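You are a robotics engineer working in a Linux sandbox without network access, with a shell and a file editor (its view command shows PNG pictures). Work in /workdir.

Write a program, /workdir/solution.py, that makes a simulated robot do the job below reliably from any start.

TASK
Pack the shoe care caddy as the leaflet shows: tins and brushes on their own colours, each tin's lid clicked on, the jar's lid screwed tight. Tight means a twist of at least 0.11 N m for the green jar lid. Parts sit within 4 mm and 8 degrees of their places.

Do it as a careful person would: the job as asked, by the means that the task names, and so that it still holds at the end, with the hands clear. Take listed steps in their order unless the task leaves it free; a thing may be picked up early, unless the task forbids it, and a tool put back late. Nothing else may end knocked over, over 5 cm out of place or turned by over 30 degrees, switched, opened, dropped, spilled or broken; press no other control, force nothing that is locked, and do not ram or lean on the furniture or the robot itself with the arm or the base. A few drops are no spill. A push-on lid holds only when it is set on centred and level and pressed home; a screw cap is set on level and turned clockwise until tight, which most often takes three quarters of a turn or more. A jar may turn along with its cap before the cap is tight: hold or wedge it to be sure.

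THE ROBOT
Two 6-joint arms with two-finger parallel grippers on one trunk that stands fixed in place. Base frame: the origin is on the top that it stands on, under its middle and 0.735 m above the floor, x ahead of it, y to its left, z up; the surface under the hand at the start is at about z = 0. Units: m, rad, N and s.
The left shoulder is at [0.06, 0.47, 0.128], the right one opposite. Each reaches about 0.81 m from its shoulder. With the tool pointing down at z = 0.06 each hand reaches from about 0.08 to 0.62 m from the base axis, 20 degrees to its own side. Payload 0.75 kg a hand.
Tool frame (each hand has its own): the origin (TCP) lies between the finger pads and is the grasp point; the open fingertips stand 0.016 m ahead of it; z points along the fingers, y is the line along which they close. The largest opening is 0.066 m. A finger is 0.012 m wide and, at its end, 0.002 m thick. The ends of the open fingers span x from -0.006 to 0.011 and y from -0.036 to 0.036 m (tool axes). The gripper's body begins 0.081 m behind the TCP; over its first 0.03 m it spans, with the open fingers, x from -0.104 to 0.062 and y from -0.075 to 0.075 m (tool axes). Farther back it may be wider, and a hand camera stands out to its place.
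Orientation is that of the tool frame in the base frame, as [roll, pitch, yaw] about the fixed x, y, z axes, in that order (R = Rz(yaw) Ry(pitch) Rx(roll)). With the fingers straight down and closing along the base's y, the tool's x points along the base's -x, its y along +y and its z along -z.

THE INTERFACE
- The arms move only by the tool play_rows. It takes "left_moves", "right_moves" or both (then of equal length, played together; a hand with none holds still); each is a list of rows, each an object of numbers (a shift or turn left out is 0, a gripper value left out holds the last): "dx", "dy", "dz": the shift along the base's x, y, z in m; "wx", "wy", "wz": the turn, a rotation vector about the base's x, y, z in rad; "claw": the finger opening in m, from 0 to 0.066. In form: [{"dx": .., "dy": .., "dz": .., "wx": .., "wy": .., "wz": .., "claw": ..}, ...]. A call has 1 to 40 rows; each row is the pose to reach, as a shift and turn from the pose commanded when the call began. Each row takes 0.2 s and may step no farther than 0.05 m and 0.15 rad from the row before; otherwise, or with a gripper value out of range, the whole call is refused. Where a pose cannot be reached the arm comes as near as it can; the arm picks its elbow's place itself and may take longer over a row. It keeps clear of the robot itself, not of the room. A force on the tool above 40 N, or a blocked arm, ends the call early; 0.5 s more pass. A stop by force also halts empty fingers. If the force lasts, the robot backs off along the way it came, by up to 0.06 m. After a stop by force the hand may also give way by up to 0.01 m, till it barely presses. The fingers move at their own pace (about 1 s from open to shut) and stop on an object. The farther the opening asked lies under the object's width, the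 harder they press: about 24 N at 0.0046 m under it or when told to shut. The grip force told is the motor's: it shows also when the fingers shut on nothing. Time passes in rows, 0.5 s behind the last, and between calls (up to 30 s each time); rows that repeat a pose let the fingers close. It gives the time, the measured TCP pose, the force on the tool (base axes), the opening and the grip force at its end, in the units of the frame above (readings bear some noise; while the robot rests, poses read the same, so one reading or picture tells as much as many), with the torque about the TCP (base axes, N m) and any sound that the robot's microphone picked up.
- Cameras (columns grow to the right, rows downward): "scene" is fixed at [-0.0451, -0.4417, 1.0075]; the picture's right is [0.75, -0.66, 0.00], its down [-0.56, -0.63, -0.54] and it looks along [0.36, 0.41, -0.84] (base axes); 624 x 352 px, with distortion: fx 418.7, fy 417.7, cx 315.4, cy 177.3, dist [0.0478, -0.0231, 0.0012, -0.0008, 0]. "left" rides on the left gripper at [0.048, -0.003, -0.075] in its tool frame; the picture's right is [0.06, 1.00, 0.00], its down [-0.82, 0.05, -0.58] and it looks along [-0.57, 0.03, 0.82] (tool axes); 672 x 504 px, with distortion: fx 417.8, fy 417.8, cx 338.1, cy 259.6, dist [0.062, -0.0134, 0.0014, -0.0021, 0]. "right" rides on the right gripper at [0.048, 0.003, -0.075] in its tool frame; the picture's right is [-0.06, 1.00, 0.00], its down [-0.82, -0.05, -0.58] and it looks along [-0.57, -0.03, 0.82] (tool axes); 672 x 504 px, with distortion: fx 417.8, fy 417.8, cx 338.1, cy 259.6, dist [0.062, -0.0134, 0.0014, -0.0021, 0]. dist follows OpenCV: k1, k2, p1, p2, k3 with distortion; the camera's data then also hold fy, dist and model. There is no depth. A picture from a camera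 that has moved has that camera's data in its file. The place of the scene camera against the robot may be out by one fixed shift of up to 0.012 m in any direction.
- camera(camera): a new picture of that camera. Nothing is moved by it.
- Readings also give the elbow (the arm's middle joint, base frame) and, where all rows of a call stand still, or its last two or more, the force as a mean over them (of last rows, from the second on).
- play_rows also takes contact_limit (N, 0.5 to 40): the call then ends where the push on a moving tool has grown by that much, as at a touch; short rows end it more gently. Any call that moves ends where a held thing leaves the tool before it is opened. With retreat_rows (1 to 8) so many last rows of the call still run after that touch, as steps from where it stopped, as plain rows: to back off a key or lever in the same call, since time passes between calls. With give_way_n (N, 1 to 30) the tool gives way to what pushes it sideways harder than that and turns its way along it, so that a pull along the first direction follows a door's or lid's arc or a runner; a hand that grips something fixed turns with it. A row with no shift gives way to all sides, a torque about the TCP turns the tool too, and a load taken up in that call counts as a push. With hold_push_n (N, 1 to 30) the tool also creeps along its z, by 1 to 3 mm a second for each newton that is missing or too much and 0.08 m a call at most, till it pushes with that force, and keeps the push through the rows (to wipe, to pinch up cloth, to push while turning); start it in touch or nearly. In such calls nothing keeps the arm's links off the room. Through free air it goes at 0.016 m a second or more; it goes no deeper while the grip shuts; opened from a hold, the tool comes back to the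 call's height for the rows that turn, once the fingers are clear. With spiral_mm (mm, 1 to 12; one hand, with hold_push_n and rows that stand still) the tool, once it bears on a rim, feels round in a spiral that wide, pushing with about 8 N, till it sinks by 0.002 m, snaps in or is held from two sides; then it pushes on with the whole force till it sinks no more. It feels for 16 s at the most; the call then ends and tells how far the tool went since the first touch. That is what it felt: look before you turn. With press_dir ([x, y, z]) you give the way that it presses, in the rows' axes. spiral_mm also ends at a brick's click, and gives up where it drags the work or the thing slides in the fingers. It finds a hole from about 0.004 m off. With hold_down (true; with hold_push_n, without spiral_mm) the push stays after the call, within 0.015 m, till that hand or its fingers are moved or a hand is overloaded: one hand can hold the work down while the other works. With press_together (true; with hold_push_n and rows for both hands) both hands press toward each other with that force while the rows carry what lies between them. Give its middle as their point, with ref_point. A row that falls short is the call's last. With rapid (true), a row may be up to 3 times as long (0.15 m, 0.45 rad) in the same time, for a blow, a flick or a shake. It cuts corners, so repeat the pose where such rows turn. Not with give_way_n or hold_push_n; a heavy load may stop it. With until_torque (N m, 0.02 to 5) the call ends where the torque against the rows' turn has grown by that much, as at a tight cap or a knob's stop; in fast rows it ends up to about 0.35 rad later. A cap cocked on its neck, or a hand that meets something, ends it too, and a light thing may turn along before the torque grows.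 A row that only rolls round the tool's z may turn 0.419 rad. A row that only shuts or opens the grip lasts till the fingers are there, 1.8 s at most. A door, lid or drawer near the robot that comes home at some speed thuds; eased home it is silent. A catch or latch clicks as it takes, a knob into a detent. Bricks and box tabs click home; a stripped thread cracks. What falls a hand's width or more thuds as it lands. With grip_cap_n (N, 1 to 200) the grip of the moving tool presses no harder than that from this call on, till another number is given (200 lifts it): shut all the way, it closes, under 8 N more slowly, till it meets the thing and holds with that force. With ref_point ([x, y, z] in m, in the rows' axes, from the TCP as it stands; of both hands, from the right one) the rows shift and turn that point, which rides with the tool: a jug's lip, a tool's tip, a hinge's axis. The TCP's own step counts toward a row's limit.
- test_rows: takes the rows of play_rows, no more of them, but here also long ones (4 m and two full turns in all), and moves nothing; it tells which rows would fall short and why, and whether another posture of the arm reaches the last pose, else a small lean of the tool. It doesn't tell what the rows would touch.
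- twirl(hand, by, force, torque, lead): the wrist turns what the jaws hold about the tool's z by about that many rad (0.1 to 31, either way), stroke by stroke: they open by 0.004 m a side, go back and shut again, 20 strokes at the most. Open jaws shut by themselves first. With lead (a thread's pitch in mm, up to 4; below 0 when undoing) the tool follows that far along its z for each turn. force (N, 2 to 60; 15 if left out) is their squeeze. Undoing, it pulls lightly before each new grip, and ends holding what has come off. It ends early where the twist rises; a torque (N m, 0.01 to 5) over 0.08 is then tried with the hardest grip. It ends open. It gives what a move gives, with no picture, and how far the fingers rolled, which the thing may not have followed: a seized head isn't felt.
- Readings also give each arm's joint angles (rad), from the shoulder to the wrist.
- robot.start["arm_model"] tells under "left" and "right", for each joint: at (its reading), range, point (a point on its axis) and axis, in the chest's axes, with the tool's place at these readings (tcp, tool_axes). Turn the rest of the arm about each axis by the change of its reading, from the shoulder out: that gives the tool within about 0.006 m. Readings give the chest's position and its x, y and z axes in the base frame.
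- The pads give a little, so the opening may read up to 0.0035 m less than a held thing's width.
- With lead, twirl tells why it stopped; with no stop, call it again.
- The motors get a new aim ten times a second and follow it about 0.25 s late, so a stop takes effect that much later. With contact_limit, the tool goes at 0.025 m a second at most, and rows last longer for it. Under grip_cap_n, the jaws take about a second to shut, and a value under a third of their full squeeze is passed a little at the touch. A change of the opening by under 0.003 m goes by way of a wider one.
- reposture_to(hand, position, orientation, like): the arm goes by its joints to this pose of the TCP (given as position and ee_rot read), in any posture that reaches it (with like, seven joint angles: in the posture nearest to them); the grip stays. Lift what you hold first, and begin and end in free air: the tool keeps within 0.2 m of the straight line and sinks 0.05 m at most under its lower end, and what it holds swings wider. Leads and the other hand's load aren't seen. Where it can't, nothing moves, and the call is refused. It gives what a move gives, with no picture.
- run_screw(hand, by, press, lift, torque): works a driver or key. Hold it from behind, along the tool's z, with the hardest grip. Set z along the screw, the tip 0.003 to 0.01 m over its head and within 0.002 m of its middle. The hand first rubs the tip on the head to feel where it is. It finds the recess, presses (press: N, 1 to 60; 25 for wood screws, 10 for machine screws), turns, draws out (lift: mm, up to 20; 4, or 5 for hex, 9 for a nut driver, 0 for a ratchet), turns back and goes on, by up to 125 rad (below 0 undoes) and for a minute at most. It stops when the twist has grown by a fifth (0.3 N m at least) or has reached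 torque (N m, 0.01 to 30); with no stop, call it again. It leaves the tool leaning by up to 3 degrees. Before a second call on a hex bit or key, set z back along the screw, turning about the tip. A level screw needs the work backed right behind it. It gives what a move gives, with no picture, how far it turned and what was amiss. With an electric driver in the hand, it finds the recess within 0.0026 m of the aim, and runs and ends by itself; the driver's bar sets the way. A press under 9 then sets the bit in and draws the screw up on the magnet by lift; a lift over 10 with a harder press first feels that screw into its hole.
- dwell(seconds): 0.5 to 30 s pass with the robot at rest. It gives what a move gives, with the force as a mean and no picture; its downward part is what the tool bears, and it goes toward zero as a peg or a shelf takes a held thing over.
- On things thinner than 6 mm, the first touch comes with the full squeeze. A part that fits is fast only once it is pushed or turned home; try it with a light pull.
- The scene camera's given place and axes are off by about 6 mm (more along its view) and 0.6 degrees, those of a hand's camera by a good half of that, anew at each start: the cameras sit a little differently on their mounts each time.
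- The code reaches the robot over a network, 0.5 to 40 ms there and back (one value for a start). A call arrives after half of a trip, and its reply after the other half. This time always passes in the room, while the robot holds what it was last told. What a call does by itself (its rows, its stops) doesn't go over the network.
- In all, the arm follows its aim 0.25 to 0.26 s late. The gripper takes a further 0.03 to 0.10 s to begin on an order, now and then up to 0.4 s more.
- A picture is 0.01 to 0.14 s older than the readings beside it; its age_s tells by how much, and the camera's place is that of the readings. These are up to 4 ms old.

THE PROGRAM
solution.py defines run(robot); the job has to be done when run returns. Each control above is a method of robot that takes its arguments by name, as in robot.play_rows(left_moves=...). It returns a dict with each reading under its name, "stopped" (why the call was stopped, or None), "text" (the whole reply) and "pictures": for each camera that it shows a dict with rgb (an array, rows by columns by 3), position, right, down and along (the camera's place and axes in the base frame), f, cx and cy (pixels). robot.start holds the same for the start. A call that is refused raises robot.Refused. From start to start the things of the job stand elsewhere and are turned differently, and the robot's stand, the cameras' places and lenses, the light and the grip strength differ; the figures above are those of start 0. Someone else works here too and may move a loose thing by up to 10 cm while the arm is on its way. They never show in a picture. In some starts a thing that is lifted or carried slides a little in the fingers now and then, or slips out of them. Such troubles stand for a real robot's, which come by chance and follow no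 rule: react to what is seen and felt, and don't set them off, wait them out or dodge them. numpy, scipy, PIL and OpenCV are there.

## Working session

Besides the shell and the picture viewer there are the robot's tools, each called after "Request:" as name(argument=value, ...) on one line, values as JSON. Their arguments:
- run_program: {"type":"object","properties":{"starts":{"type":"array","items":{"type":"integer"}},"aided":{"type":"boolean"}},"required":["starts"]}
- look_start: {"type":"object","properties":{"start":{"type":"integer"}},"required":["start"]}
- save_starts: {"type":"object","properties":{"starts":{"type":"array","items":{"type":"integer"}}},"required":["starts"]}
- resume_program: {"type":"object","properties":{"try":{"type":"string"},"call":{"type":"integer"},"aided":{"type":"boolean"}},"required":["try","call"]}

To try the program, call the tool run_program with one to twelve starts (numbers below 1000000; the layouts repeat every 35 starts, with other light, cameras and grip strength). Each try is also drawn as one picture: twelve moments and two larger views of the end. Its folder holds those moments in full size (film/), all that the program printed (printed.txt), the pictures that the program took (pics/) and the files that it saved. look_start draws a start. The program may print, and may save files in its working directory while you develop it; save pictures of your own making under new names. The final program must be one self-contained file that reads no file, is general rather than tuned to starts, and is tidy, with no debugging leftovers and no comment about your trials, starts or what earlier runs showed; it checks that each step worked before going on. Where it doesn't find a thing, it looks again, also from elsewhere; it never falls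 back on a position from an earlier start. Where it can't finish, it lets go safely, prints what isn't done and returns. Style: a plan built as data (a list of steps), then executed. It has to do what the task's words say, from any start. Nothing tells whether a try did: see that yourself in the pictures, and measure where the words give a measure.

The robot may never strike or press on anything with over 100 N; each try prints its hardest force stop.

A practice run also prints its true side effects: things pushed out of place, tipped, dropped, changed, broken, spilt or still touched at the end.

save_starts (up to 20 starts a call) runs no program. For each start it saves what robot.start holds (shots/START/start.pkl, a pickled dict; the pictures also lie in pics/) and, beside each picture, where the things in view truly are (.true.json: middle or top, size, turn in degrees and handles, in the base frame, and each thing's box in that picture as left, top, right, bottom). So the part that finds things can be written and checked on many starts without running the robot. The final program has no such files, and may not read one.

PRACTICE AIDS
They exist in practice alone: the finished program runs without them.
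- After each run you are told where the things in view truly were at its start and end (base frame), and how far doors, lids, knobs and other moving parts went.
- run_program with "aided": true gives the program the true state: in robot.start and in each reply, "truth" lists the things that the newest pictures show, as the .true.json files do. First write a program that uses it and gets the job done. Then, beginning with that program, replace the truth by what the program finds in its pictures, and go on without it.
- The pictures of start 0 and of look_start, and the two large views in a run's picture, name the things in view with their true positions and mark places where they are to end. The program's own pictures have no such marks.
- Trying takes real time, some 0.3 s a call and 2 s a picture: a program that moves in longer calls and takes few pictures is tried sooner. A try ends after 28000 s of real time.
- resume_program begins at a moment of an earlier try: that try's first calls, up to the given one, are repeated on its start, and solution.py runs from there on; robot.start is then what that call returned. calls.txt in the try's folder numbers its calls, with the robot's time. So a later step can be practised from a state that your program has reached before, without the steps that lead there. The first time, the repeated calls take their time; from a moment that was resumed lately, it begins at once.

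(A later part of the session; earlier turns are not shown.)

```bash
cd /workdir && cat src/e_vision.py src/f_find.py
```

```text
# ---------------------------------------------------------------- pictures

SWELL = 0.5


def spread(shift, turn):
    """Covariance of a pose that is in doubt by these amounts."""
    return np.diag(np.r_[np.broadcast_to(shift, 3), np.broadcast_to(turn, 3)] ** 2.0)


def picture_pose(picture):
    axes = np.array([picture['right'], picture['down'], picture['along']]).T
    return pose(picture['position'], spin(unspin(axes)))


class View:
    """A picture without lens distortion, the pose of its camera and the pixels that the hand leaves free."""

    def __init__(self, picture, eye):
        self.focus = np.array([picture['f'], picture.get('fy', picture['f'])])
        self.centre = np.array([picture['cx'], picture['cy']])
        self.size = np.array(picture['rgb'].shape[1::-1])
        lens = np.vstack([np.c_[np.diag(self.focus), self.centre], Z])
        maps = cv2.initUndistortRectifyMap(lens, np.array(picture.get('dist', [0] * 5), float), None, lens,
                                           tuple(self.size), cv2.CV_32FC1)
        self.rgb = cv2.remap(picture['rgb'], *maps, cv2.INTER_CUBIC, borderMode=cv2.BORDER_REPLICATE)
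        self.free = np.all([(part > 3) & (part < end - 4) for part, end in zip(maps, self.size)], 0)
        self.eye = eye

    def silhouette(self, points):
        return cv2.convexHull(np.rint(np.clip(self.project(points)[0], -9000, 9000)).astype(np.int32))

    def block(self, bodies):
        """Takes convex bodies, given by their corners, out of the free pixels."""
        mask = np.zeros(self.free.shape, np.uint8)
        for corners in bodies:
            cv2.fillConvexPoly(mask, self.silhouette(corners), 1)
        self.free &= cv2.dilate(mask, np.ones((15, 15), np.uint8)) == 0

    def first_gain(self):
        """The factors that make the lighter pixels look like the table."""
        pixels = self.rgb[self.free][::7].astype(float)
        low, high = np.percentile(pixels.sum(1), [82, 95])
        return 0.96 * np.array(PAINTS['table'][0]) / np.median(pixels[(pixels.sum(1) >= low) & (pixels.sum(1) <= high)], 0)

    def read_colours(self, gain):
        """Sorts the pixels, four at a time, by colour; until told better, bare table is expected everywhere."""
        self.colours = cv2.resize(self.rgb, None, fx=0.5, fy=0.5, interpolation=cv2.INTER_AREA)
        self.cells, self.usable = colour_cells(self.colours * np.float32(gain)), self.free[::2, ::2]
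        self.ground = LOG_GROUNDS[0][self.cells]
        self.depth = np.full(self.cells.shape, np.inf, np.float32)

    def layer(self, shape, frame):
        """The paint and the depth that a shape would show in each colour cell."""
        paints, depths = np.zeros(self.cells.shape, int), np.full(self.cells.shape, np.inf, np.float32)
        for part in shape.parts:
            pixels, depth = self.project(carry(frame, part.corners))
            low, high = (pixels.min(0), pixels.max(0) + 2) if depth.min() > 5 * MM else (0 * self.size, self.size)
            (left, top), (right, bottom) = (np.clip([low, high], 0, self.size) / 2).astype(int)
            if depth.max() < 0.02 or left == right or top == bottom:
                continue
            box, normals = np.s_[top:bottom, left:right], part.planes[:, :3] @ axes_of(frame).T
            heights = part.planes[:, 3] + normals @ (at(self.eye) - at(frame))
            rays = self.rays(2 * np.mgrid[left:right, top:bottom].T + 0.5).reshape(-1, 3)
            rates = np.float32(normals / -heights[:, None]) @ np.float32(rays.T)
            enter, leave = rates[heights > 0].min(0, initial=1e3), rates[heights < 0].max(0, initial=1e-3)
            hits = np.where(enter > leave, 1 / np.maximum(enter, 1e-3), np.inf).reshape(bottom - top, -1)
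            paints[box][hits < depths[box]] = part.paint
            depths[box] = np.minimum(depths[box], hits)
        return paints, depths

    def expect(self, shape, frame):
        """Enters a shape into what the picture is expected to show."""
        paints, depths = self.layer(shape, frame)
        front = depths < self.depth
        self.depth[front], self.ground[front] = depths[front], LOG_GROUNDS[paints[front], self.cells[front]]
        return paints, front

    def project(self, points):
        local = (points - at(self.eye)) @ axes_of(self.eye)
        return local[..., :2] / np.maximum(local[..., 2:], 5 * MM) * self.focus + self.centre, local[..., 2]

    def rays(self, pixels):
        flat = (pixels - self.centre) / self.focus
        return np.concatenate([flat, np.ones_like(flat[..., :1])], -1) @ axes_of(self.eye).T

    def shows(self, points):
        pixels, depth = self.project(points)
        cells = np.clip(np.rint(pixels), 0, self.size - 1).astype(int)
        inside = ((pixels > 3) & (pixels < self.size - 4)).all(-1) & (depth > 0.02)
        return inside & self.free[cells[..., 1], cells[..., 0]]

    def contour(self, shape, frame, others=()):
        """Visible edge points of a shape: places, pixels, normals in the picture, pixel lengths, signs of outward."""
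        rows = shape.outline(carry(inverse(frame), at(self.eye)[None])[0])
        points = carry(frame, rows[:, :3])
        keep = self.shows(points)
        for other, place in others:
            back = inverse(place)
            keep[keep] = ~other.hides(carry(back, points[keep]), carry(back, at(self.eye)[None])[0], 0.3 * MM)
        points, rows = points[keep], rows[keep]
        pixels = self.project(points)[0]
        step, out = (self.project(points + way @ axes_of(frame).T * 1e-4)[0] - pixels
                     for way in (rows[:, 3:6], rows[:, 6:9] + rows[:, 9:12]))
        normals = unit(step[:, ::-1] * [1, -1])
        return points, pixels, normals, size(step) * rows[:, 12] / 1e-4, rows[:, 13] * np.sign((normals * out).sum(1))

    def nearest_edges(self, pixels, normals, reach):
        """How far along its normal each pixel finds an edge; nan where there is none."""
        steps = np.arange(-reach - 1.5, reach + 1.6, 0.5)
        spots = (pixels[:, None] + normals[:, None] * steps[:, None]).astype(np.float32)
        profile = sum(cv2.remap(self.rgb, spots + side * np.float32(normals[:, None, ::-1] * [1, -1]), None,
                                cv2.INTER_LINEAR).astype(np.float32) for side in (-1, 0, 1)) / 3
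        profile = cv2.GaussianBlur(profile, (7, 1), 1.2)
        slope, steps = size(profile[:, 4:] - profile[:, :-4]) / 2, steps[3:-3]
        before, here, after = slope[:, :-2], slope[:, 1:-1], slope[:, 2:]
        peaks = (here > before) & (here >= after) & (here > 3)
        merit = peaks * np.minimum(here, 14) * np.exp(-1.6 * (steps / reach) ** 2)
        pick = np.arange(len(pixels)), merit.argmax(1)
        fine = 0.25 * (before - after)[pick] / np.minimum((before - 2 * here + after)[pick], -1e-6)
        return np.where(merit[pick] > 0, steps[pick[1]] + fine, np.nan)

    def slopes(self, points, normals, pivot):
        """How many pixels edge points move along their normals under a twist about the pivot."""
        local = (points - at(self.eye)) @ axes_of(self.eye)
        flat = normals * self.focus / local[:, 2:]
        push = np.c_[flat, -(flat * local[:, :2]).sum(1) / local[:, 2]] @ axes_of(self.eye).T
        return np.c_[push, np.cross(points - pivot, push)]


def turned(frame, twist, pivot):
    return shifted(pose(axes=spin(twist[..., 3:])) @ shifted(frame, -pivot), pivot + twist[..., :3])


def fit_edges(views, shape, frame, doubt, others=(), pivot=None, reaches=(5, 3, 2, 2)):
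    """Moves a shape until its edges lie on those of the pictures, as far as doubt allows.

    Light on its rims may make a thing look a little fatter or slimmer; that is fitted as a seventh unknown.
    Returns the pose, what the pictures alone know of it (an information matrix) and the share of edges found.
    """
    pivot = carry(frame, shape.middle[None])[0] if pivot is None else pivot
    prior, total, known, share = block_diag(np.linalg.inv(doubt), SWELL ** -2), np.zeros(7), np.zeros((7, 7)), 0.0
    for reach in reaches:
        rows = []
        for view in views:
            points, pixels, normals, lengths, outward = view.contour(shape, turned(frame, total[:6], pivot), others)
            if len(points) > 7:
                rows.append(np.c_[view.nearest_edges(pixels, normals, reach) - total[6] * outward, lengths,
                                  view.slopes(points, normals, pivot + total[:3]), outward])
        if not rows:
            break
        rows, step = np.vstack(rows), np.zeros(7)
        found, gaps, lengths, slopes = np.isfinite(rows[:, 0]), np.nan_to_num(rows[:, 0]), rows[:, 1], rows[:, 2:]
        for scale in reach * np.array([0.6, 0.3, 0.2]):
            weights = found * np.minimum(lengths / 8, 1) / (scale ** 2 + (gaps - slopes @ step) ** 2)
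            known = slopes.T @ (slopes * weights[:, None]) / 3
            step = np.linalg.solve(known + prior, slopes.T @ (weights * gaps) / 3 - prior @ total)
        total = total + step
        share = lengths @ (found & (np.abs(gaps - slopes @ step) < 1)) / lengths.sum()
    return turned(frame, total[:6], pivot), known[:6, :6], share


# ---------------------------------------------------------------- colours

CELLS = (14, 32, 32)


def colour_cells(rgb):
    """Index of each colour in a table over lightness and two hues."""
    logs = np.log(np.minimum(rgb, 260) + np.float32(12))
    hues = np.arcsinh((logs[..., ::2] - logs[..., 1:2]) / 0.15) * 5.5 + 16
    light = np.clip((logs.mean(-1) - 2.9) * 5, 0, 13).astype(np.int32)
    hues = np.clip(hues, 0, 31).astype(np.int32)
    return (light * 32 + hues[..., 0]) * 32 + hues[..., 1]


def colour_chances(cells):
    counts = np.bincount(cells.ravel(), minlength=np.prod(CELLS)).reshape(CELLS)
    return gaussian_filter(counts / cells.size, 0.6, mode='nearest').ravel().astype(np.float32)


def paint_chances(colour, light, shade, gloss, tint, count=40000):
    """How a paint may look, in light and shadow and with white glints on it."""
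    dice = np.random.default_rng(0)
    dim = dice.normal(0, light, (count, 1)) - shade * dice.exponential(1, (count, 1)) ** 1.5
    lit = (colour * np.exp(dim + dice.normal(0, tint, (count, 3)))) ** 2.2
    glint = gloss * dice.exponential(1, (count, 1)) ** 3 * np.array(GLINT) ** 2.2
    return colour_chances(colour_cells(np.abs((lit + glint) ** (1 / 2.2) + dice.normal(0, 1.5, (count, 3)))))


CHANCES = np.array([paint_chances(*paint) for paint in PAINTS.values()])
LOG_CHANCES = np.log(CHANCES + 0.03 * CHANCES[0] + 1e-5)
TELLING = np.array([0.2 if name in ('white', 'grey') else 1.0 for name in PAINTS])
LOG_GROUNDS = np.log(CHANCES + 0.05 * CHANCES[0] + 0.3 * CHANCES[3:].mean(0) + 1e-5)
LOG_GROUNDS[0] = LOG_GROUNDS[[list(PAINTS).index(name) for name in ('any', 'table', 'white', 'black', 'soot')]].max(0)


def colour_match(view, shape, frames, count=160):
    """For each pose: by how much the cells it covers favour the shape over what else is expected, and their number."""
    pick = slice(0, None, len(shape.skin) // count + 1)
    local = (inverse(view.eye) @ frames).astype(np.float32)
    x, y, z = np.tensordot(local[:, :3], np.float32(np.c_[shape.skin[pick], np.ones(len(shape.skin))[pick]].T), 1) \
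        .swapaxes(0, 1)
    depth = np.maximum(z, 0.01)
    facing = at(inverse(local)) @ shape.normals[pick].T - (shape.skin * shape.normals)[pick].sum(1)
    column, row = ((side / depth * np.float32(view.focus[i] / 2) + np.float32(view.centre[i] / 2 + 0.25))
                   .clip(0, view.size[i] // 2 - 1).astype(np.int32) for i, side in enumerate((x, y)))
    index = row * view.cells.shape[1] + column
    odds = np.clip(LOG_CHANCES[shape.paints[pick], view.cells.take(index)] - view.ground.take(index), -2, 3)
    shown = view.usable.take(index) & (depth < view.depth.take(index) + 6 * MM) & (facing > 0)
    areas = shown * facing / depth ** 3 * (TELLING[shape.paints[pick]] * pick.step
                                           * (0.75 * shape.spacing * view.focus[0]) ** 2)
    return np.array([(odds * areas).sum(1), areas.sum(1)])


def colour_odds(view, shape, frame):
    """Like colour_match for one pose, but exact."""
    paints, depths = view.layer(shape, frame)
    front = (depths < view.depth) & view.usable
    odds, weights = LOG_CHANCES[paints[front], view.cells[front]] - view.ground[front], TELLING[paints[front]]
    return np.array([np.clip(odds, -2, 3) @ weights, weights.sum()])


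def climb(merit, frame, doubt, pivot, rounds=8, count=300):
    """The pose of most merit within the doubt: draws poses, and narrows down on the best ones."""
    dice, mean, cloud = np.random.default_rng(0), np.zeros(6), doubt
    prior, best = np.linalg.inv(doubt), (-np.inf, frame)
    for _ in range(rounds):
        twists = np.vstack([mean, mean + dice.normal(size=(count, 6)) @ np.linalg.cholesky(cloud).T])
        frames = turned(frame, twists, pivot)
        merits = np.where(((twists @ prior) * twists).sum(1) < 30, merit(frames), -np.inf)
        order = np.argsort(-merits)[:count // 10]
        best = max(best, (merits[order[0]], frames[order[0]]), key=lambda entry: entry[0])
        steps = twists[order] - mean
        mean, cloud = mean + steps.mean(0), 0.8 * steps.T @ steps / len(steps) + 0.15 * cloud
    return best
# ---------------------------------------------------------------- finding things

LEVEL = spread([3 * MM, 3 * MM, 0.2 * MM], [0.003, 0.003, 0.1])


def floor_at(points):
    """Height of the table, the mat or the caddy under points."""
    floor = np.zeros(points.shape[:-1])
    for part in CADDY.solids:
        low, high = part.corners.min(0), part.corners.max(0)
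        floor = np.maximum(floor, high[2] * ((points > low) & (points < high))[..., :2].all(-1))
    return floor


def guesses(views, kind, count=2500):
    """Poses in which a thing would rest on the floor and put one of its paints on a pixel that asks for it."""
    dice, shape = np.random.default_rng(len(views)), kind.shape
    paints = np.unique(shape.paints)
    wants = np.array([[(cv2.blur(np.clip(LOG_CHANCES[paint, view.cells] - view.ground, -3, 3), (3, 3)) - 1).clip(0)
                       * view.usable * (view.depth < 0.6) for paint in paints] for view in views])
    if not wants.any():
        return np.zeros((0, 4, 4))
    sums = np.cumsum(wants / (wants.sum((0, 2, 3), keepdims=True) + 100), dtype=float)
    seen, paint, row, column = np.unravel_index(np.searchsorted(sums, dice.random(count) * sums[-1]), wants.shape)
    axes = about(Z, dice.random(count) * 2 * np.pi) @ dice.choice(kind.rests, count)
    spots, rays = np.zeros((2, count, 3))
    for index, one in enumerate(paints):
        spots[paint == index] = dice.choice(shape.skin[shape.paints == one], (paint == index).sum())
    for index, view in enumerate(views):
        rays[seen == index] = view.rays(2.0 * np.c_[column, row][seen == index])
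    spots, eyes = np.einsum('nij,nj->ni', axes, spots), np.array([at(view.eye) for view in views])[seen]
    heights, floor = spots[:, 2] - (axes[:, 2] @ shape.corners.T).min(1), MAT_TOP
    for _ in range(2):
        places = eyes + rays * ((floor + heights - eyes[:, 2]) / np.minimum(rays[:, 2], -0.05))[:, None] - spots
        floor = floor_at(places + axes @ shape.middle)
    return pose(places, axes)[(np.abs(places[:, :2]) < [0.39, 0.6]).all(1)]


def facing(views, shape, frame, most=6):
    """The views that show a thing best."""
    points = carry(frame, shape.skin[::len(shape.skin) // 20])
    worth = np.array([view.shows(points).mean() / size(at(view.eye) - at(frame)) for view in views])
    return [views[index] for index in np.argsort(-worth)[:most] if worth[index] > 0.5]


def laid_flat(kind, frame):
    """The nearest pose in which a thing rests level on the floor, and which of its rests that is."""
    ups = kind.lows @ axes_of(frame).T
    nearest = ups[:, 2].argmax()
    up = ups[nearest]
    if kind.turns == ROUND:
        rests = kind.rests[:, 2, 2]
        level = rests[np.abs(rests - frame[2, 2]).argmin()]
        up = unit(Z - frame[2, 2] * frame[:3, 2]) * np.sqrt(1 - level ** 2) + level * frame[:3, 2]
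    middle = carry(frame, kind.shape.middle[None])[0]
    flat = turned(frame, np.r_[0, 0, 0, np.cross(up, Z)], middle)
    return shifted(flat, (floor_at(middle) - carry(flat, kind.shape.corners)[:, 2].min()) * Z)


def tipped(shape, frame):
    """The pose that a thing takes when it tips off an edge under it; None if it would stay level."""
    tilts = np.multiply.outer(np.arange(0, 26) * DEG, [X, Y, -X, -Y]).reshape(-1, 3)
    frames = turned(frame, np.c_[0 * tilts, tilts], carry(frame, shape.middle[None])[0])
    points = carry(frames, shape.edges[:, :3])
    rises = (floor_at(points) - points[..., 2]).max(1)
    best = (rises - 3 * MM * size(tilts)).argmin()
    return shifted(frames[best], rises[best] * Z) if size(tilts[best]) > 2.5 * DEG else None


class Sighting:
    """A pose fitted to the edges in pictures, and how well edges and colours bear it out."""

    def __init__(self, views, shape, frame, doubt, others, reaches=(7, 5, 3, 2, 2), pivot=None):
        self.views = views
        self.frame, self.known, self.share = fit_edges(views, shape, frame, doubt, others, pivot, reaches)
        odds, self.cells = sum(colour_odds(view, shape, self.frame) for view in views)
        self.odds = odds / (self.cells + 30)
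        self.merit = self.share + 0.2 * min(self.odds, 5 * self.share)


def sight(views, kind, frame, others, spot=0.01, turn=0.4):
    """Fits a thing by its colours and then by its edges: level, tipped off an edge or, failing that, anyhow."""
    def fitted(frame, shift, tilt, turn):
        frame = climb(lambda frames: sum(colour_match(view, shape, frames, 150)[0] for view in views),
                      frame, spread(shift, [tilt, tilt, turn]), carry(frame, shape.middle[None])[0], 7, 120)[1]
        return Sighting(views, shape, frame, spread(np.minimum(shift, 3 * MM), [tilt, tilt, 0.1]), others)

    shape = kind.shape
    tries = [fitted(frame, [spot, spot, 1e-4], 1e-3, turn)]
    frame = tipped(shape, tries[0].frame)
    if frame is not None:
        tries.append(fitted(frame, [3 * MM, 3 * MM, MM], 0.03, 0.1))
    best = max(tries, key=lambda sighting: sighting.merit)
    if best.share < 0.75:
        tries.append(fitted(best.frame, [4 * MM] * 3, 0.12, 0.15))
        tries[-1].merit -= 0.1
        tries.append(Sighting(views, shape, laid_flat(kind, tries[-1].frame), LEVEL, others))
    return max(tries, key=lambda sighting: sighting.merit)


def sightings(views, kind, others, count):
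    """The likeliest few places and ways for a thing to lie."""
    def rate(frames):
        odds, cells = sum(colour_match(view, shape, frames, 60) for view in views)
        return odds / (cells + 5e4 * shape.reach ** 2)

    def apart(frames, frame):
        ends = np.outer([0, shape.high[2]], Z)
        return size(carry(frames, ends) - carry(frame, ends)).max(-1) > 0.02

    shape, dice, seeds = kind.shape, np.random.default_rng(1), []
    if not views:
        return []
    frames = guesses(views, kind)
    for other, place in others:
        frames = frames[other.height(carry(inverse(place) @ frames, shape.middle[None])[:, 0]) > 0]
    merits = rate(frames) if len(frames) else np.zeros(1)
    while len(seeds) < 5 * count and merits.max() != 0 and np.isfinite(merits).any():
        seeds.append(frames[merits.argmax()])
        merits[~apart(frames, seeds[-1])] = -np.inf
    if not seeds:
        return []
    seeds = np.array(seeds)
    for reach in (1, 0.6, 0.3):
        twists = dice.normal(size=(len(seeds), 40, 6)) * [0.008, 0.008, 0, 0, 0, 0.4] * reach
        twists[:, 0] = 0
        frames = turned(seeds[:, None], twists, carry(seeds, shape.middle[None]))
        merits = rate(frames.reshape(-1, 4, 4)).reshape(len(seeds), -1)
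        seeds, merits = frames[np.arange(len(seeds)), merits.argmax(1)], merits.max(1)
    found = []
    while len(found) < count and merits.max() > 0.1:
        frame = seeds[merits.argmax()]
        merits[~apart(seeds, frame)] = 0
        best = facing(views, shape, frame)
        if best:
            found.append(sight(best, kind, frame, others, 0.005, 0.2))
            found[-1].merit -= 0.1 * (frame[2, 2] < 0.9)
    return found


def sightings_near(views, shape, frame, others):
    """Fits of a thing in any attitude near a pose, such as askew in a pocket."""
    views, found = facing(views, shape, frame), []
    for reach in (0.1, 0.5, 1) if views else ():
        best = climb(lambda frames: sum(colour_match(view, shape, frames, 200)[0] for view in views), frame,
                     spread(0.015 * reach, 0.35 * reach), carry(frame, shape.middle[None])[0], 12, 200)[1]
        found.append(Sighting(views, shape, best, spread(3 * MM, 0.06), others))
        found[-1].merit -= 0.1
    return found


def matched_gain(views):
    """The factors that bring one camera's colours of table, mat and caddy to those of their paints."""
    samples = {'table': [], 'mat': [], 'wood': []}
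    for view in views:
        view.depth[:] = np.inf
        shown = np.zeros(view.cells.shape, int)
        for shape in (TABLE, LEAFLET, CADDY):
            paints, front = view.expect(shape, np.eye(4))
            shown[front] = paints[front]
        for name, colours in samples.items():
            colours.append(view.colours[(shown == list(PAINTS).index(name)) & view.usable & (view.depth < 0.55)][::7])
    return np.exp(np.mean([np.log(0.935 * np.array(PAINTS[name][0]) / np.median(np.vstack(colours), 0))
                           for name, colours in samples.items()], 0))
```

```bash
cd /workdir && cat src/g_cell.py
```

```text
# ---------------------------------------------------------------- the work cell

# Sights for the right hand, mirrored for the left: x and y of the aim (mm), distance (m), heading and tilt (degrees).
SURVEY = [(0, 0, 0.38, 20, 30), (0, 0, 0.33, 90, 30), (0, -80, 0.3, -20, 25), (0, -50, 0.3, 50, 50),
          (-120, -100, 0.3, 130, 25), (0, -200, 0.36, -70, 25), (130, -50, 0.3, 60, 25), (-110, -400, 0.37, 0, 10),
          (170, -400, 0.36, 0, 25), (-90, -420, 0.36, -115, 30), (-200, -120, 0.34, 40, 5), (120, -370, 0.33, -60, 20)]
SWEEP = [(x, y, 0.28, heading, 20) for x, heading in ((-280, 120), (-120, -90), (60, -40), (240, 0))
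         for y in (-70, -260, -450) if x < 200 or y < -100]


class Cell:
    """The two arms, what is known of the room around them, and moving and looking in it."""

    def __init__(self, robot):
        self.robot = robot
        self.arms = [Arm(robot, side) for side in ('left', 'right')]
        self.things = parts_list()
        self.tried, self.shunned = [], []

    def other(self, arm):
        return self.arms[arm is self.arms[0]]

    def furniture(self):
        feet = [arm.model.base * [1, 1, 0] for arm in self.arms]
        return [(shape, np.eye(4)) for shape in (TABLE, WALLS, LEAFLET, CADDY)] \
            + [(POLE, pose(np.mean(feet, 0) - 0.06 * X))] + [(PEDESTAL, pose(foot)) for foot in feet]

    def standing(self, without=None):
        return [(thing.shape, thing.frame) for thing in self.things if thing.frame is not None and thing is not without]

    def screens(self, without=None):
        """What may hide a thing."""
        return [(LEAFLET, np.eye(4)), (CADDY, pose(-0.5 * MM * Z))] + self.standing(without)

    def missing(self):
        return [thing for thing in self.things if thing.frame is None and all(arm.held is not thing for arm in self.arms)]

    def fog(self):
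        """The layer in which a loose thing may stand where it is not known to."""
        held = [arm.held for arm in self.arms]
        tops = [thing.shape.high[2] for thing in self.things[1:] if not thing.packed and thing not in held]
        return FOG, pose((max(tops, default=0) + MAT_TOP) * Z)

    # ------------------------------------------------------------ moving

    def gaps(self, arm, q, hand, without=None, extra=(), parked=False):
        """Room left at each posture: to each body, to the other arm and to the robot's guard."""
        centres, radii = body_balls(arm, q, hand)
        other = self.other(arm)
        other_centres, other_radii = body_balls(other, other.rest if parked else other.q, hand_balls(WIDE))
        return np.c_[gaps_to(self.furniture() + self.standing(without) + list(extra), centres, radii),
                     gap_between(centres, radii, other_centres[0], other_radii), guard_gap(q, hand)]

    def escape(self, arm, q, hand, dice):
        """Short steps from a posture that gain room first and height next, picked from random ones."""
        way = [q]
        for _ in range(9):
            steps = way[-1] + 0.02 * unit(dice.normal(size=(150, 6))) / LEVERS
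            merit = 4 * self.gaps(arm, steps, hand).min(1) + at(arm.tool(steps))[:, 2] - 0.02 * strain(arm, steps)
            way.append(steps[merit.argmax()])
        return way

    def route(self, arm, goal, hand):
        """A clear way by the joints to a posture: up, across above the fog, and down; None if there is none."""
        start, dice = arm.q, np.random.default_rng(0)
        needed = np.minimum(self.gaps(arm, [start, goal], hand) - 2 * MM, 0.02)

        def clear(path):
            past = np.minimum(stride(path[:, None], np.array([start, goal])), 0.1)
            least = (needed + 0.15 * np.maximum(past - 0.02, 0)[..., None]).min(1)
            return (self.gaps(arm, path, hand) >= np.minimum(least, margin)).all()

        def ways_out(q):
            tool = arm.tool(q)
            ways = [[q], [q, q - [0, 0.2, 0, 0, 0, 0]], [q, q - [0, 0.3, 0.25, 0, 0, 0]]]
            ways += [[q, *arm.line(tool, shifted(tool, rise * Z), 0.05)] for rise in (0.03, 0.06, 0.1, 0.15)]
            if margin < 0.018:
                way = self.escape(arm, q, hand, dice)
                ways += [way[:3], way[:5], way[:7], way]
            ways += [way + [end] for way in ways[::2] for end in (np.r_[q[0], arm.rest[1:]], arm.rest)]
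            return [way for way in ways if np.isfinite(strain(arm, np.array(way[1:]).reshape(-1, 6))).all()
                    and clear(through([q] + way, 0.01))]

        for margin in (0.018, 0.015, 0.01, 0.005):
            ups, downs = ways_out(start), ways_out(goal)
            pairs = sorted(((up, down[::-1]) for up in ups for down in downs),
                           key=lambda pair: stride(np.vstack(pair)[1:], np.vstack(pair)[:-1]).sum())
            for up, down in pairs:
                across = through([up[-1], down[0]], 0.012)
                above = len(across) < 4 or gaps_to([self.fog()], *body_balls(arm, across, hand)).min() > 0.01
                if above and clear(across):
                    return through(up + down, 0.03)
        return None

    def hand(self, arm, opening=None):
        """Balls round the gripper and what it holds."""
        hand, thing = hand_balls(arm.opening if opening is None else opening), arm.held
        if thing is None:
            return hand
        points = carry(arm.grip, thing.shape.edges[::len(thing.shape.edges) // 80 + 1, :3])
        return np.vstack([hand, np.c_[points, np.full(len(points), MM)]])

    def travel(self, arm, goal, claw=None):
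        path = self.route(arm, goal, self.hand(arm, max(claw or 0, arm.opening))) if np.isfinite(goal).all() else None
        if path is None:
            raise Trouble('no clear way')
        arm.drift = np.eye(4)
        stopped = arm.follow(path, claw=claw)
        if stopped:
            raise Trouble(stopped)

    def glide(self, arm, tool, step=6 * MM, **options):
        """Moves the tool along a straight line, as far as the arm reaches."""
        path = arm.line(arm.tool(), tool, step)
        path = path[np.logical_and.accumulate(np.isfinite(path).all(1))]
        stopped = len(path) and arm.follow(path, **options)
        if stopped:
            raise Trouble(stopped)

    def park(self, arm):
        if stride(arm.q, arm.rest) > 0.03:
            self.travel(arm, arm.rest)

    # ------------------------------------------------------------ looking

    def vantage(self, arm, target, distance, heading, tilt):
        """A free posture from which the hand camera sees the target about as wished; None if there is none."""
        grid = np.mgrid[-9:9, -2:3, -1:3].reshape(3, -1).T
        headings, tilts = (heading + 20 * grid[:, 0]) * DEG, (tilt + 10 * grid[:, 1]) * DEG
        ray = axes_of(arm.model.mount) @ unit([0, -0.12, 1])
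        axes = tool_axes(headings, tilts - np.arctan2(-ray[0], ray[2]))
        offsets = at(arm.model.mount) + np.outer(distance + 0.04 * grid[:, 2], ray)
        q = arm.solve(pose(target - np.einsum('nij,nj->ni', axes, offsets), axes))
        cost = strain(arm, q) + grid ** 2 @ [0.25, 0.3, 0.3]
        order = np.argsort(cost)[:max(np.isfinite(cost).sum(), 1)]
        extra = [self.fog()] if self.missing() else []
        free = order[self.gaps(arm, np.nan_to_num(q[order]), hand_balls(WIDE), extra=extra).min(1) > 0.02]
        return q[free[0]] if len(free) and np.isfinite(cost[free[0]]) else None

    def snap(self, arm):
        """Takes a picture, and learns from the caddy in it where the camera is."""
        picture = arm.ask('camera', camera=arm.side)['pictures'][arm.side]
        expected, doubt = arm.model.expect(arm.q)
        view = View(picture, expected)
        tool = expected @ inverse(arm.model.mount)
        view.block([carry(tool, (corners + Y * arm.opening / 2) * [1, side, 1]) for corners in FINGER for side in (1, -1)])
        if arm.gain is None:
            arm.gain = view.first_gain()
        view.read_colours(arm.gain)
        slopes = view.slopes(np.tile(view.rays(view.centre) * 0.3 + at(expected), (2, 1)), np.eye(2), at(expected))
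        blur = np.sqrt(np.trace(slopes @ doubt @ slopes.T))
        others = self.standing() + ([(arm.held.shape, tool @ arm.grip)] if arm.held else [])
        for attempt in range(4 if blur > 4 else 1):
            frame = np.eye(4)
            if blur > 4:
                frame = climb(lambda frames: colour_match(view, CADDY, frames, 1500)[0], frame, doubt * (1 + attempt),
                              at(expected), 12, 200)[1]
            frame, known, share = fit_edges([view], CADDY, frame, 2 * doubt, others, at(expected),
                                            (12, 8, 8, 5, 3, 2, 2)[2 * (blur < 2):])
            if share > 0.75:
                view.eye = inverse(frame) @ expected
                arm.model.learn(arm.q, view.eye, known)
                break
        view.arm, view.share = arm, share
        arm.drift = view.eye @ inverse(arm.model.expect(arm.q)[0])
        return view

    def look(self, arm, without=None):
        """A view with all known things but one entered; those that have plainly left their place are given up."""
        view = self.snap(arm)
        for body in self.furniture():
            view.expect(*body)
        known = [thing for thing in self.things if thing.frame is not None and thing is not without]
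        for thing in sorted(known, key=lambda thing: size(at(thing.frame) - at(view.eye))):
            odds, cells = colour_odds(view, thing.shape, thing.frame)
            if not (thing.packed or arm.held or without) and cells > 1.5e5 * thing.shape.reach ** 2 and odds < -0.8 * cells:
                thing.lose()
            else:
                view.expect(thing.shape, thing.frame)
        return view

    def inspect(self, sights):
        """Views from these sights (arm, target, distance, heading, tilt), as far as they can be had."""
        views = []
        for arm, *sight in sights:
            self.park(self.other(arm))
            q = self.vantage(arm, *sight)
            if q is not None and self.route(arm, q, hand_balls(WIDE)) is not None:
                self.travel(arm, q, WIDE)
                views.append(self.look(arm))
        return views

    def tour(self, sights):
        return self.inspect([(arm, np.array([x, y * side, 30]) * MM, distance, heading * side, tilt)
                             for arm, side in zip(self.arms, (-1, 1)) for x, y, distance, heading, tilt in sights])

    def around(self, place, distance, turns):
        """Views of a place from several sides, by the nearer arm."""
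        arm = min(self.arms, key=lambda arm: size(place - arm.model.base))
        heading = np.arctan2(*(place - arm.model.base)[1::-1]) / DEG
        return self.inspect([(arm, place, distance, heading + turn, 25) for turn in turns])

    def survey(self):
        """Gets to know both arms and their cameras' colours, and takes first views of the whole table."""
        views = self.tour(SURVEY)
        for arm in self.arms:
            own = [view for view in views if view.arm is arm]
            if len(arm.model.sights) < 4:
                raise Trouble('the caddy is not in sight')
            arm.gain = matched_gain(own)
            for view in own:
                view.read_colours(arm.gain)
                for body in self.furniture():
                    view.expect(*body)
        return views

    def recognise(self, views, least, count):
        """Enters the missing things that the views bear out; returns the best doubtful sighting of each kind."""
        found = [(sighting, kind) for kind in dict.fromkeys(thing.kind for thing in self.missing())
                 for sighting in sightings(views, kind, self.screens(), count)]
        found += [(sighting, thing.kind) for thing in self.missing() if thing.last_seen is not None
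                  for sighting in sightings_near(views, thing.shape, thing.last_seen, self.screens())]
        doubtful = {}
        for sighting, kind in sorted(found, key=lambda entry: -entry[0].merit):
            thing = next((thing for thing in self.missing() if thing.kind is kind), None)
            odds = sum(colour_odds(view, kind.shape, sighting.frame)[0] for view in sighting.views)
            if thing is None or odds < 0.6 * sighting.odds * sighting.cells:
                continue
            if sighting.merit < least:
                doubtful.setdefault(kind, sighting)
                continue
            thing.frame = sighting.frame
            for view in views:
                view.expect(thing.shape, thing.frame)
        return [sighting for kind, sighting in doubtful.items() if any(thing.kind is kind for thing in self.missing())]

    def locate(self, wanted, views=()):
        """Looks for missing things: where they last were, then all over the table, closer at each hint."""
        views = list(views)
        hints = [thing.last_seen for thing in wanted if thing.frame is None and thing.last_seen is not None]
        tours = [lambda: [view for hint in hints for view in self.around(at(hint) * [1, 1, 0], 0.3, (-50, 50))],
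                 lambda: self.tour(SWEEP), lambda: self.tour(SURVEY)]
        for tour in tours:
            if all(thing.frame is not None for thing in wanted):
                return
            views += tour()
            self.recognise(views, 1.05, 3)
            for sighting in self.recognise(views, 0.9, 4):
                if sighting.merit > 0.4:
                    views += self.around(at(sighting.frame), 0.24, (-60, 40))
            self.recognise(views, 0.75, 6)
```

```bash
cd /workdir && cat src/h_pack.py
```

```text
# ---------------------------------------------------------------- handling things

STANDOFF, LIFT, HOVER, ENTRY = 0.045, 0.045, 0.006, 0.005
TAKING, LEAVING = 0.008, 0.004
RELAY_COST = 0.9
THREAD = 4.5 * MM
SEATED = spread([MM, MM, 1.5 * MM], 0.02)


def gape(width, room):
    """How far the fingers open round a width."""
    return np.minimum(width + 2 * room, WIDE)


def squared(kind, frame):
    """A round thing's pose, turned about its own axis till its y is level."""
    if kind.turns < ROUND or frame[2, 2] > 0.999:
        return frame
    return frame @ pose(axes=about(Z, np.arctan2(frame[2, 1], frame[2, 0])))


def misfit(thing, frame, goal):
    """The shift of a thing's foot and the turn that would bring it to its goal, or to the nearest twin of that."""
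    twists = twist_between(frame, goal @ thing.kind.twins)
    twist = twists[size(twists[:, 3:]).argmin()]
    if thing.kind.turns == ROUND:
        twist[3:] -= (twist[3:] @ goal[:3, 2]) * goal[:3, 2]
    return twist


class Handler(Cell):
    """Plans how a thing gets to its place, takes it and sets it down."""

    def costs(self, arm, thing, frames, lift, grips, widths):
        """What it costs to take or leave a thing at each pose by each grip, and the tool's best pose for that."""
        tools = frames[:, None, None] @ thing.kind.twins[:, None] @ grips
        lean = np.arccos(np.clip(-tools[..., 2, 2], -1, 1))
        roll = np.abs(tools[..., 2, 1])
        cost = np.where((lean < 1.65) & (roll < (0.45 if thing.kind.turns == ROUND else 0.9)), lean ** 2, np.inf)
        for width in np.unique(widths):
            pick = np.isfinite(cost) & (widths == width)
            if not pick.any():
                continue
            q = arm.solve(np.stack([tools[pick], shifted(tools[pick], lift * Z), tools[pick] @ pose(-STANDOFF * Z)], 1))
            extra = np.where(np.ptp(q, axis=1).max(1) < 0.9, strain(arm, q).max(1), np.inf)
            able = np.isfinite(extra)
            if able.any():
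                gaps = self.gaps(arm, q[able].reshape(-1, 6), hand_balls(width), thing, parked=True)
                gaps = gaps.reshape(able.sum(), 3, -1).min(1)
                extra[able] += np.where(gaps.min(1) > 0, 0.5 * (np.maximum(1 - gaps / 0.016, 0) ** 2).sum(1), np.inf)
            cost[pick] += extra
        for failed in (tool for owner, tool in self.shunned if owner is arm):
            cost += 1.5 * np.exp(-size(twist_between(failed, tools) / np.repeat([0.025, 0.4], 3)) ** 2)
        return cost.min(1), np.take_along_axis(tools, cost.argmin(1)[:, None, :, None, None], 1)[:, 0]

    def spots(self, thing, near, rests=None, count=9):
        """Poses in which a thing may be put down for a while: on clear, level ground between the arms or near by."""
        shape, kind = thing.shape, thing.kind
        places = np.mgrid[-0.27:0.2:0.015, -0.48:0.48:0.02, 0:1].reshape(3, -1).T
        places[:, 2] = floor_at(places)
        bodies = self.furniture()[1:] + self.standing(thing)
        room = np.min([other.height(carry(inverse(frame), places + height * Z))
                       for other, frame in bodies if other is not CADDY for height in (0.005, 0.025)]
                      + [part.height(places * [1, 1, 0] + 0.028 * Z) for part in CADDY.solids[1:]], 0)
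        brink = np.abs(np.maximum(MAT.corners.min(0) - places, places - MAT.corners.max(0))[:, :2].max(1))
        frames = []
        for rest in rests or kind.rests[kind.rests[:, 2, 2] > -0.5][kind is HORN:]:
            body = (shape.corners - shape.middle) @ rest.T
            span, foot = (size(part[:, :2]).max() for part in (body, body[body[:, 2] < body[:, 2].min() + 3 * MM]))
            cost = np.where((room > span + 0.01) & (brink > foot + 0.006), -4 * np.minimum(room - span, 0.06), np.inf)
            cost += np.minimum(np.abs(places[:, 1]), 0.1 + size(places - near) / 2) + np.abs(places[:, 0] + 0.17) / 3
            yaws = max(12 // kind.turns, 1) if rest[2, 2] > 0.999 else 12
            axes = about(Z, np.arange(yaws) * 30 * DEG) @ rest
            for _ in range(count if yaws < 12 else count // 2):
                if np.isfinite(cost.min()):
                    place = places[cost.argmin()]
                    frames += list(pose(place - body[:, 2].min() * Z - axes @ shape.middle, axes))
                    cost[size(places - place) < 0.06] = np.inf
        return np.array(frames).reshape(-1, 4, 4)

    def first_leg(self, thing, aside=False):
        """The start of the cheapest way home, direct or with stops: arm, width, the tool's pose, and the stop if any."""
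        kind = thing.kind

        def both(frames, lift, room=TAKING):
            parts = [self.costs(arm, thing, frames, lift, kind.grips, gape(kind.widths, room)) for arm in self.arms]
            return np.hstack([cost + kind.costs for cost, _ in parts]), np.hstack([tools for _, tools in parts])

        (take,), (tools,) = both(thing.frame[None], LIFT)
        (leave,), _ = both(thing.entry[None], thing.depth + 0.012, LEAVING)
        direct = leave + (np.inf if aside else 0)
        total, stop = take + direct, [None] * len(take)
        spots = self.spots(thing, at(thing.frame)) if total.min() > RELAY_COST + 0.4 else []
        spots = spots[size(at(spots) - at(thing.frame)) > 0.1] if aside else spots
        if len(spots):
            stay = both(spots, LIFT)[0]
            onward = leave
            for _ in range(3):
                via = stay + (stay + onward).min(1, keepdims=True) + RELAY_COST
                onward = np.minimum(leave, via.min(0))
            onward = np.minimum(direct, via.min(0))
            total = take + onward
            stop = [None if direct[grip] <= onward[grip] else spots[via[:, grip].argmin()] for grip in range(len(take))]
        if np.isinf(total.min()) and kind.topple is not None and thing.frame[2, 2] < 0.5:
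            spots = shifted(self.spots(thing, at(thing.frame), [kind.topple]), 8 * MM * Z)
            if len(spots):
                stay = both(spots, LIFT, LEAVING)[0]
                total, stop = take + stay.min(0), spots[stay.argmin(0)]
        grip = total.argmin()
        if not np.isfinite(total[grip]):
            return None
        return self.arms[grip // len(kind.grips)], kind.widths[grip % len(kind.grips)], tools[grip], stop[grip], total[grip]

    def refit(self, arm, thing):
        """Looks at a standing thing from close by and corrects its pose; gives it up if it is not there."""
        view, others = self.look(arm, thing), self.screens(thing)
        doubt = spread([3 * MM, 3 * MM, 1.5 * MM], [0.04, 0.04, 0.06])
        seen = Sighting([view], thing.shape, thing.frame, doubt, others, (12, 8, 5, 3, 2))
        if seen.share < 0.65:
            pivot = carry(thing.frame, thing.shape.middle[None])[0]
            frame = climb(lambda frames: colour_match(view, thing.shape, frames, 400)[0], thing.frame, 4 * doubt, pivot)[1]
            again = Sighting([view], thing.shape, frame, doubt, others, (12, 8, 5, 3, 2))
            seen = again if again.merit > seen.merit + 0.05 else seen
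        seated = nudge(seen.frame, misfit(thing, seen.frame, thing.home))
        for rest, doubt in ((seated, SEATED), (laid_flat(thing.kind, seen.frame), LEVEL)):
            change = twist_between(seen.frame, rest)
            if size(change[:3]) < 7 * MM and size(change[3:]) < 0.15:
                resting = Sighting([view], thing.shape, rest, doubt, others, (8, 5, 3, 2))
                if resting.share > seen.share - 0.05:
                    seen = resting
                    break
        note('refit', thing, view, seen, thing.frame)
        if seen.share < 0.35 or seen.odds < -0.5:
            thing.lose()
            raise Trouble(thing.name + ' is not where it was')
        thing.frame = seen.frame

    def refit_held(self, arm):
        """Looks at the held thing and corrects how it sits in the fingers; returns its pose."""
        thing = arm.held
        if not arm.gripping:
            raise Trouble(thing.name + ' is not in the fingers')
        view, tool = self.look(arm), arm.tool()
        axes, pivot = np.kron(np.eye(2), axes_of(tool)), carry(tool, PAD[None])[0]
        doubt = axes @ spread([2 * MM, 0.5 * MM, 2 * MM], [0.02, 0.08, 0.02]) @ axes.T
        seen = Sighting([view], thing.shape, tool @ arm.grip, doubt, self.screens(), (16, 10, 7, 5, 3, 2), pivot)
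        if seen.share < 0.6:
            wide = axes @ spread([6 * MM, 0.5 * MM, 6 * MM], [0.02, 0.25, 0.02]) @ axes.T
            frame = climb(lambda frames: colour_match(view, thing.shape, frames, 600)[0], tool @ arm.grip, wide, pivot)[1]
            again = Sighting([view], thing.shape, frame, doubt, self.screens(), (16, 10, 7, 5, 3, 2), pivot)
            seen = again if again.merit > seen.merit + 0.05 else seen
        note('held', thing, view, seen, tool @ arm.grip)
        arm.grip = inverse(tool) @ seen.frame
        return seen.frame

    def approach(self, arm, thing, tool, opening):
        """Brings the tool to a pose at a thing, as corrected by a last look; returns the corrected pose."""
        hold = inverse(thing.frame) @ tool
        self.tried, arm.sounds = [(arm, tool)], ''
        self.park(self.other(arm))
        self.travel(arm, arm.solve(tool @ pose(-STANDOFF * Z)), opening)
        self.refit(arm, thing)
        change = misfit(thing, tool @ inverse(hold), thing.frame)
        tool = nudge(tool @ inverse(hold), change) @ hold
        if size(change[:3]) > 0.012 or size(change[3:]) > 0.2:
            self.tried = []
            raise Trouble(thing.name + ' has shifted')
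        self.glide(arm, tool @ pose(-0.016 * Z))
        landing = Landing(arm, -0.016 * tool[:3, 2])
        for _ in range(4):
            landing.go(tool)
            if size(at(tool) - at(arm.tool())) < 2 * MM:
                break
            landing.ended_at(arm.tool())
        note('at grip', twist_between(tool, arm.tool()) * 1e3)
        if size(at(tool) - at(arm.tool())) > 4 * MM:
            raise Trouble('the hand does not get to the ' + thing.name)
        return tool

    def take(self, arm, thing, width, tool):
        hold = inverse(thing.frame) @ tool
        tool = self.approach(arm, thing, tool, gape(width, TAKING))
        arm.claw(0, grip_cap_n=200)
        slip = twist_between(tool, arm.tool())
        closing = tool[:3, 1]
        centred = nudge(tool, np.r_[(slip[:3] @ closing) * closing, slip[3:] - (slip[3:] @ closing) * closing])
        arm.held, arm.width, arm.grip = thing, width, inverse(arm.tool()) @ centred @ inverse(hold)
        thing.lose()
        note('closed', arm.opening * 1e3, width * 1e3, arm.reply[arm.side + '_grip_force'])
        if not arm.gripping:
            raise Trouble(thing.name + ' is not in the fingers')
        self.glide(arm, shifted(arm.tool(), LIFT * Z))

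    def lower(self, arm, landing, goal, height):
        """Brings the held thing down to this height over its goal; returns what is then seen to be amiss."""
        frame = arm.tool() @ arm.grip
        tool = nudge(frame, misfit(arm.held, frame, shifted(goal, height * Z))) @ inverse(arm.grip)
        landing.go(tool)
        miss = misfit(arm.held, self.refit_held(arm), goal)
        note('  lower', height * 1e3, 'miss', miss * 1e3, 'tool', twist_between(arm.tool(), tool)[:3] * 1e3)
        return miss, tool

    def leaving(self, arm, frames, depth):
        """What it costs to leave the held thing at each pose, and the tool's pose there."""
        width = gape(np.array([arm.width]), LEAVING)
        cost, tools = self.costs(arm, arm.held, frames, depth + 0.012, inverse(arm.grip)[None], width)
        return cost[:, 0], tools[:, 0]

    def bring(self, arm, goal, depth):
        """Carries the held thing to above its goal, anew if it has slid in the fingers."""
        for _ in range(3):
            (cost,), (tool,) = self.leaving(arm, goal[None], depth)
            if not np.isfinite(cost):
                raise Trouble('the grip does not suit the place')
            self.tried, grip = self.tried[:1] + [(arm, tool)], arm.grip
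            self.travel(arm, arm.solve(shifted(tool, (depth + 0.025) * Z)))
            self.refit_held(arm)
            if size(twist_between(grip, arm.grip)[3:]) < 0.15:
                return

    def set_down(self, arm, goal, depth):
        """Sets the held thing on its goal, which lies so deep under a rim."""
        self.bring(arm, goal, depth)
        thing, grip = arm.held, arm.grip
        landing, miss, arm.sounds = Landing(arm, 0.016 * Z), np.ones(6), ''
        for _ in range(12):
            for _ in range(3):
                if size(miss[:2]) < 2.5 * MM and size(miss[3:]) < 0.05:
                    break
                miss, tool = self.lower(arm, landing, goal, depth + HOVER)
                landing.ended_at(arm.tool())
            miss, tool = self.lower(arm, landing, goal, max(depth - ENTRY, -1.5 * MM))
            landing.ended_at(shifted(arm.tool(), (tool[2, 3] - arm.tool()[2, 3]) * Z))
            if 'snap' in arm.sounds:
                return
            if -miss[2] < depth - 1.5 * MM or not depth:
                for _ in range(2):
                    if -miss[2] > 1.2 * MM:
                        self.glide(arm, shifted(arm.tool(), (miss[2] - 2 * MM) * Z), 3 * MM, touching=True)
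                        miss = misfit(thing, self.refit_held(arm), goal)
                        note('  down', miss * 1e3)
                if -miss[2] < max(3 * MM, depth - 0.012) or 'snap' in arm.sounds:
                    return
            if size(twist_between(grip, arm.grip)[3:]) > 0.3:
                break
        raise Trouble(thing.name + ' does not go in')

    def let_go(self, arm):
        thing = arm.held
        thing.frame, arm.held = arm.tool() @ arm.grip, None
        arm.claw(gape(arm.width, LEAVING))
        self.withdraw(arm, thing)

    def put_away(self, arm):
        """Puts the held thing down wherever its grip allows; at worst in a pose that it will not keep."""
        thing = arm.held
        self.glide(arm, shifted(arm.tool(), (thing.depth + 0.015) * Z))
        self.refit_held(arm)
        for rests in (None, [tool_axes() @ axes_of(arm.grip)]):
            spots = self.spots(thing, at(arm.tool()), rests)
            cost = self.leaving(arm, spots, 0)[0]
            if np.isfinite(cost).any():
                self.set_down(arm, spots[cost.argmin()], 0)
                return self.let_go(arm)
        raise Trouble('no room for the ' + thing.name)

    def withdraw(self, arm, thing):
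        self.glide(arm, arm.tool() @ pose(-STANDOFF * Z))
        thing.fast |= 'snap' in arm.sounds
        self.refit(arm, thing)

    def at_home(self, thing):
        miss = misfit(thing, thing.frame, thing.home)
        sunk = THREAD if thing.kind is JAR_LID else 0
        return size(miss[:2]) < 4 * MM and -3.5 * MM < miss[2] < 3.5 * MM + sunk and size(miss[3:]) < 6 * DEG
```

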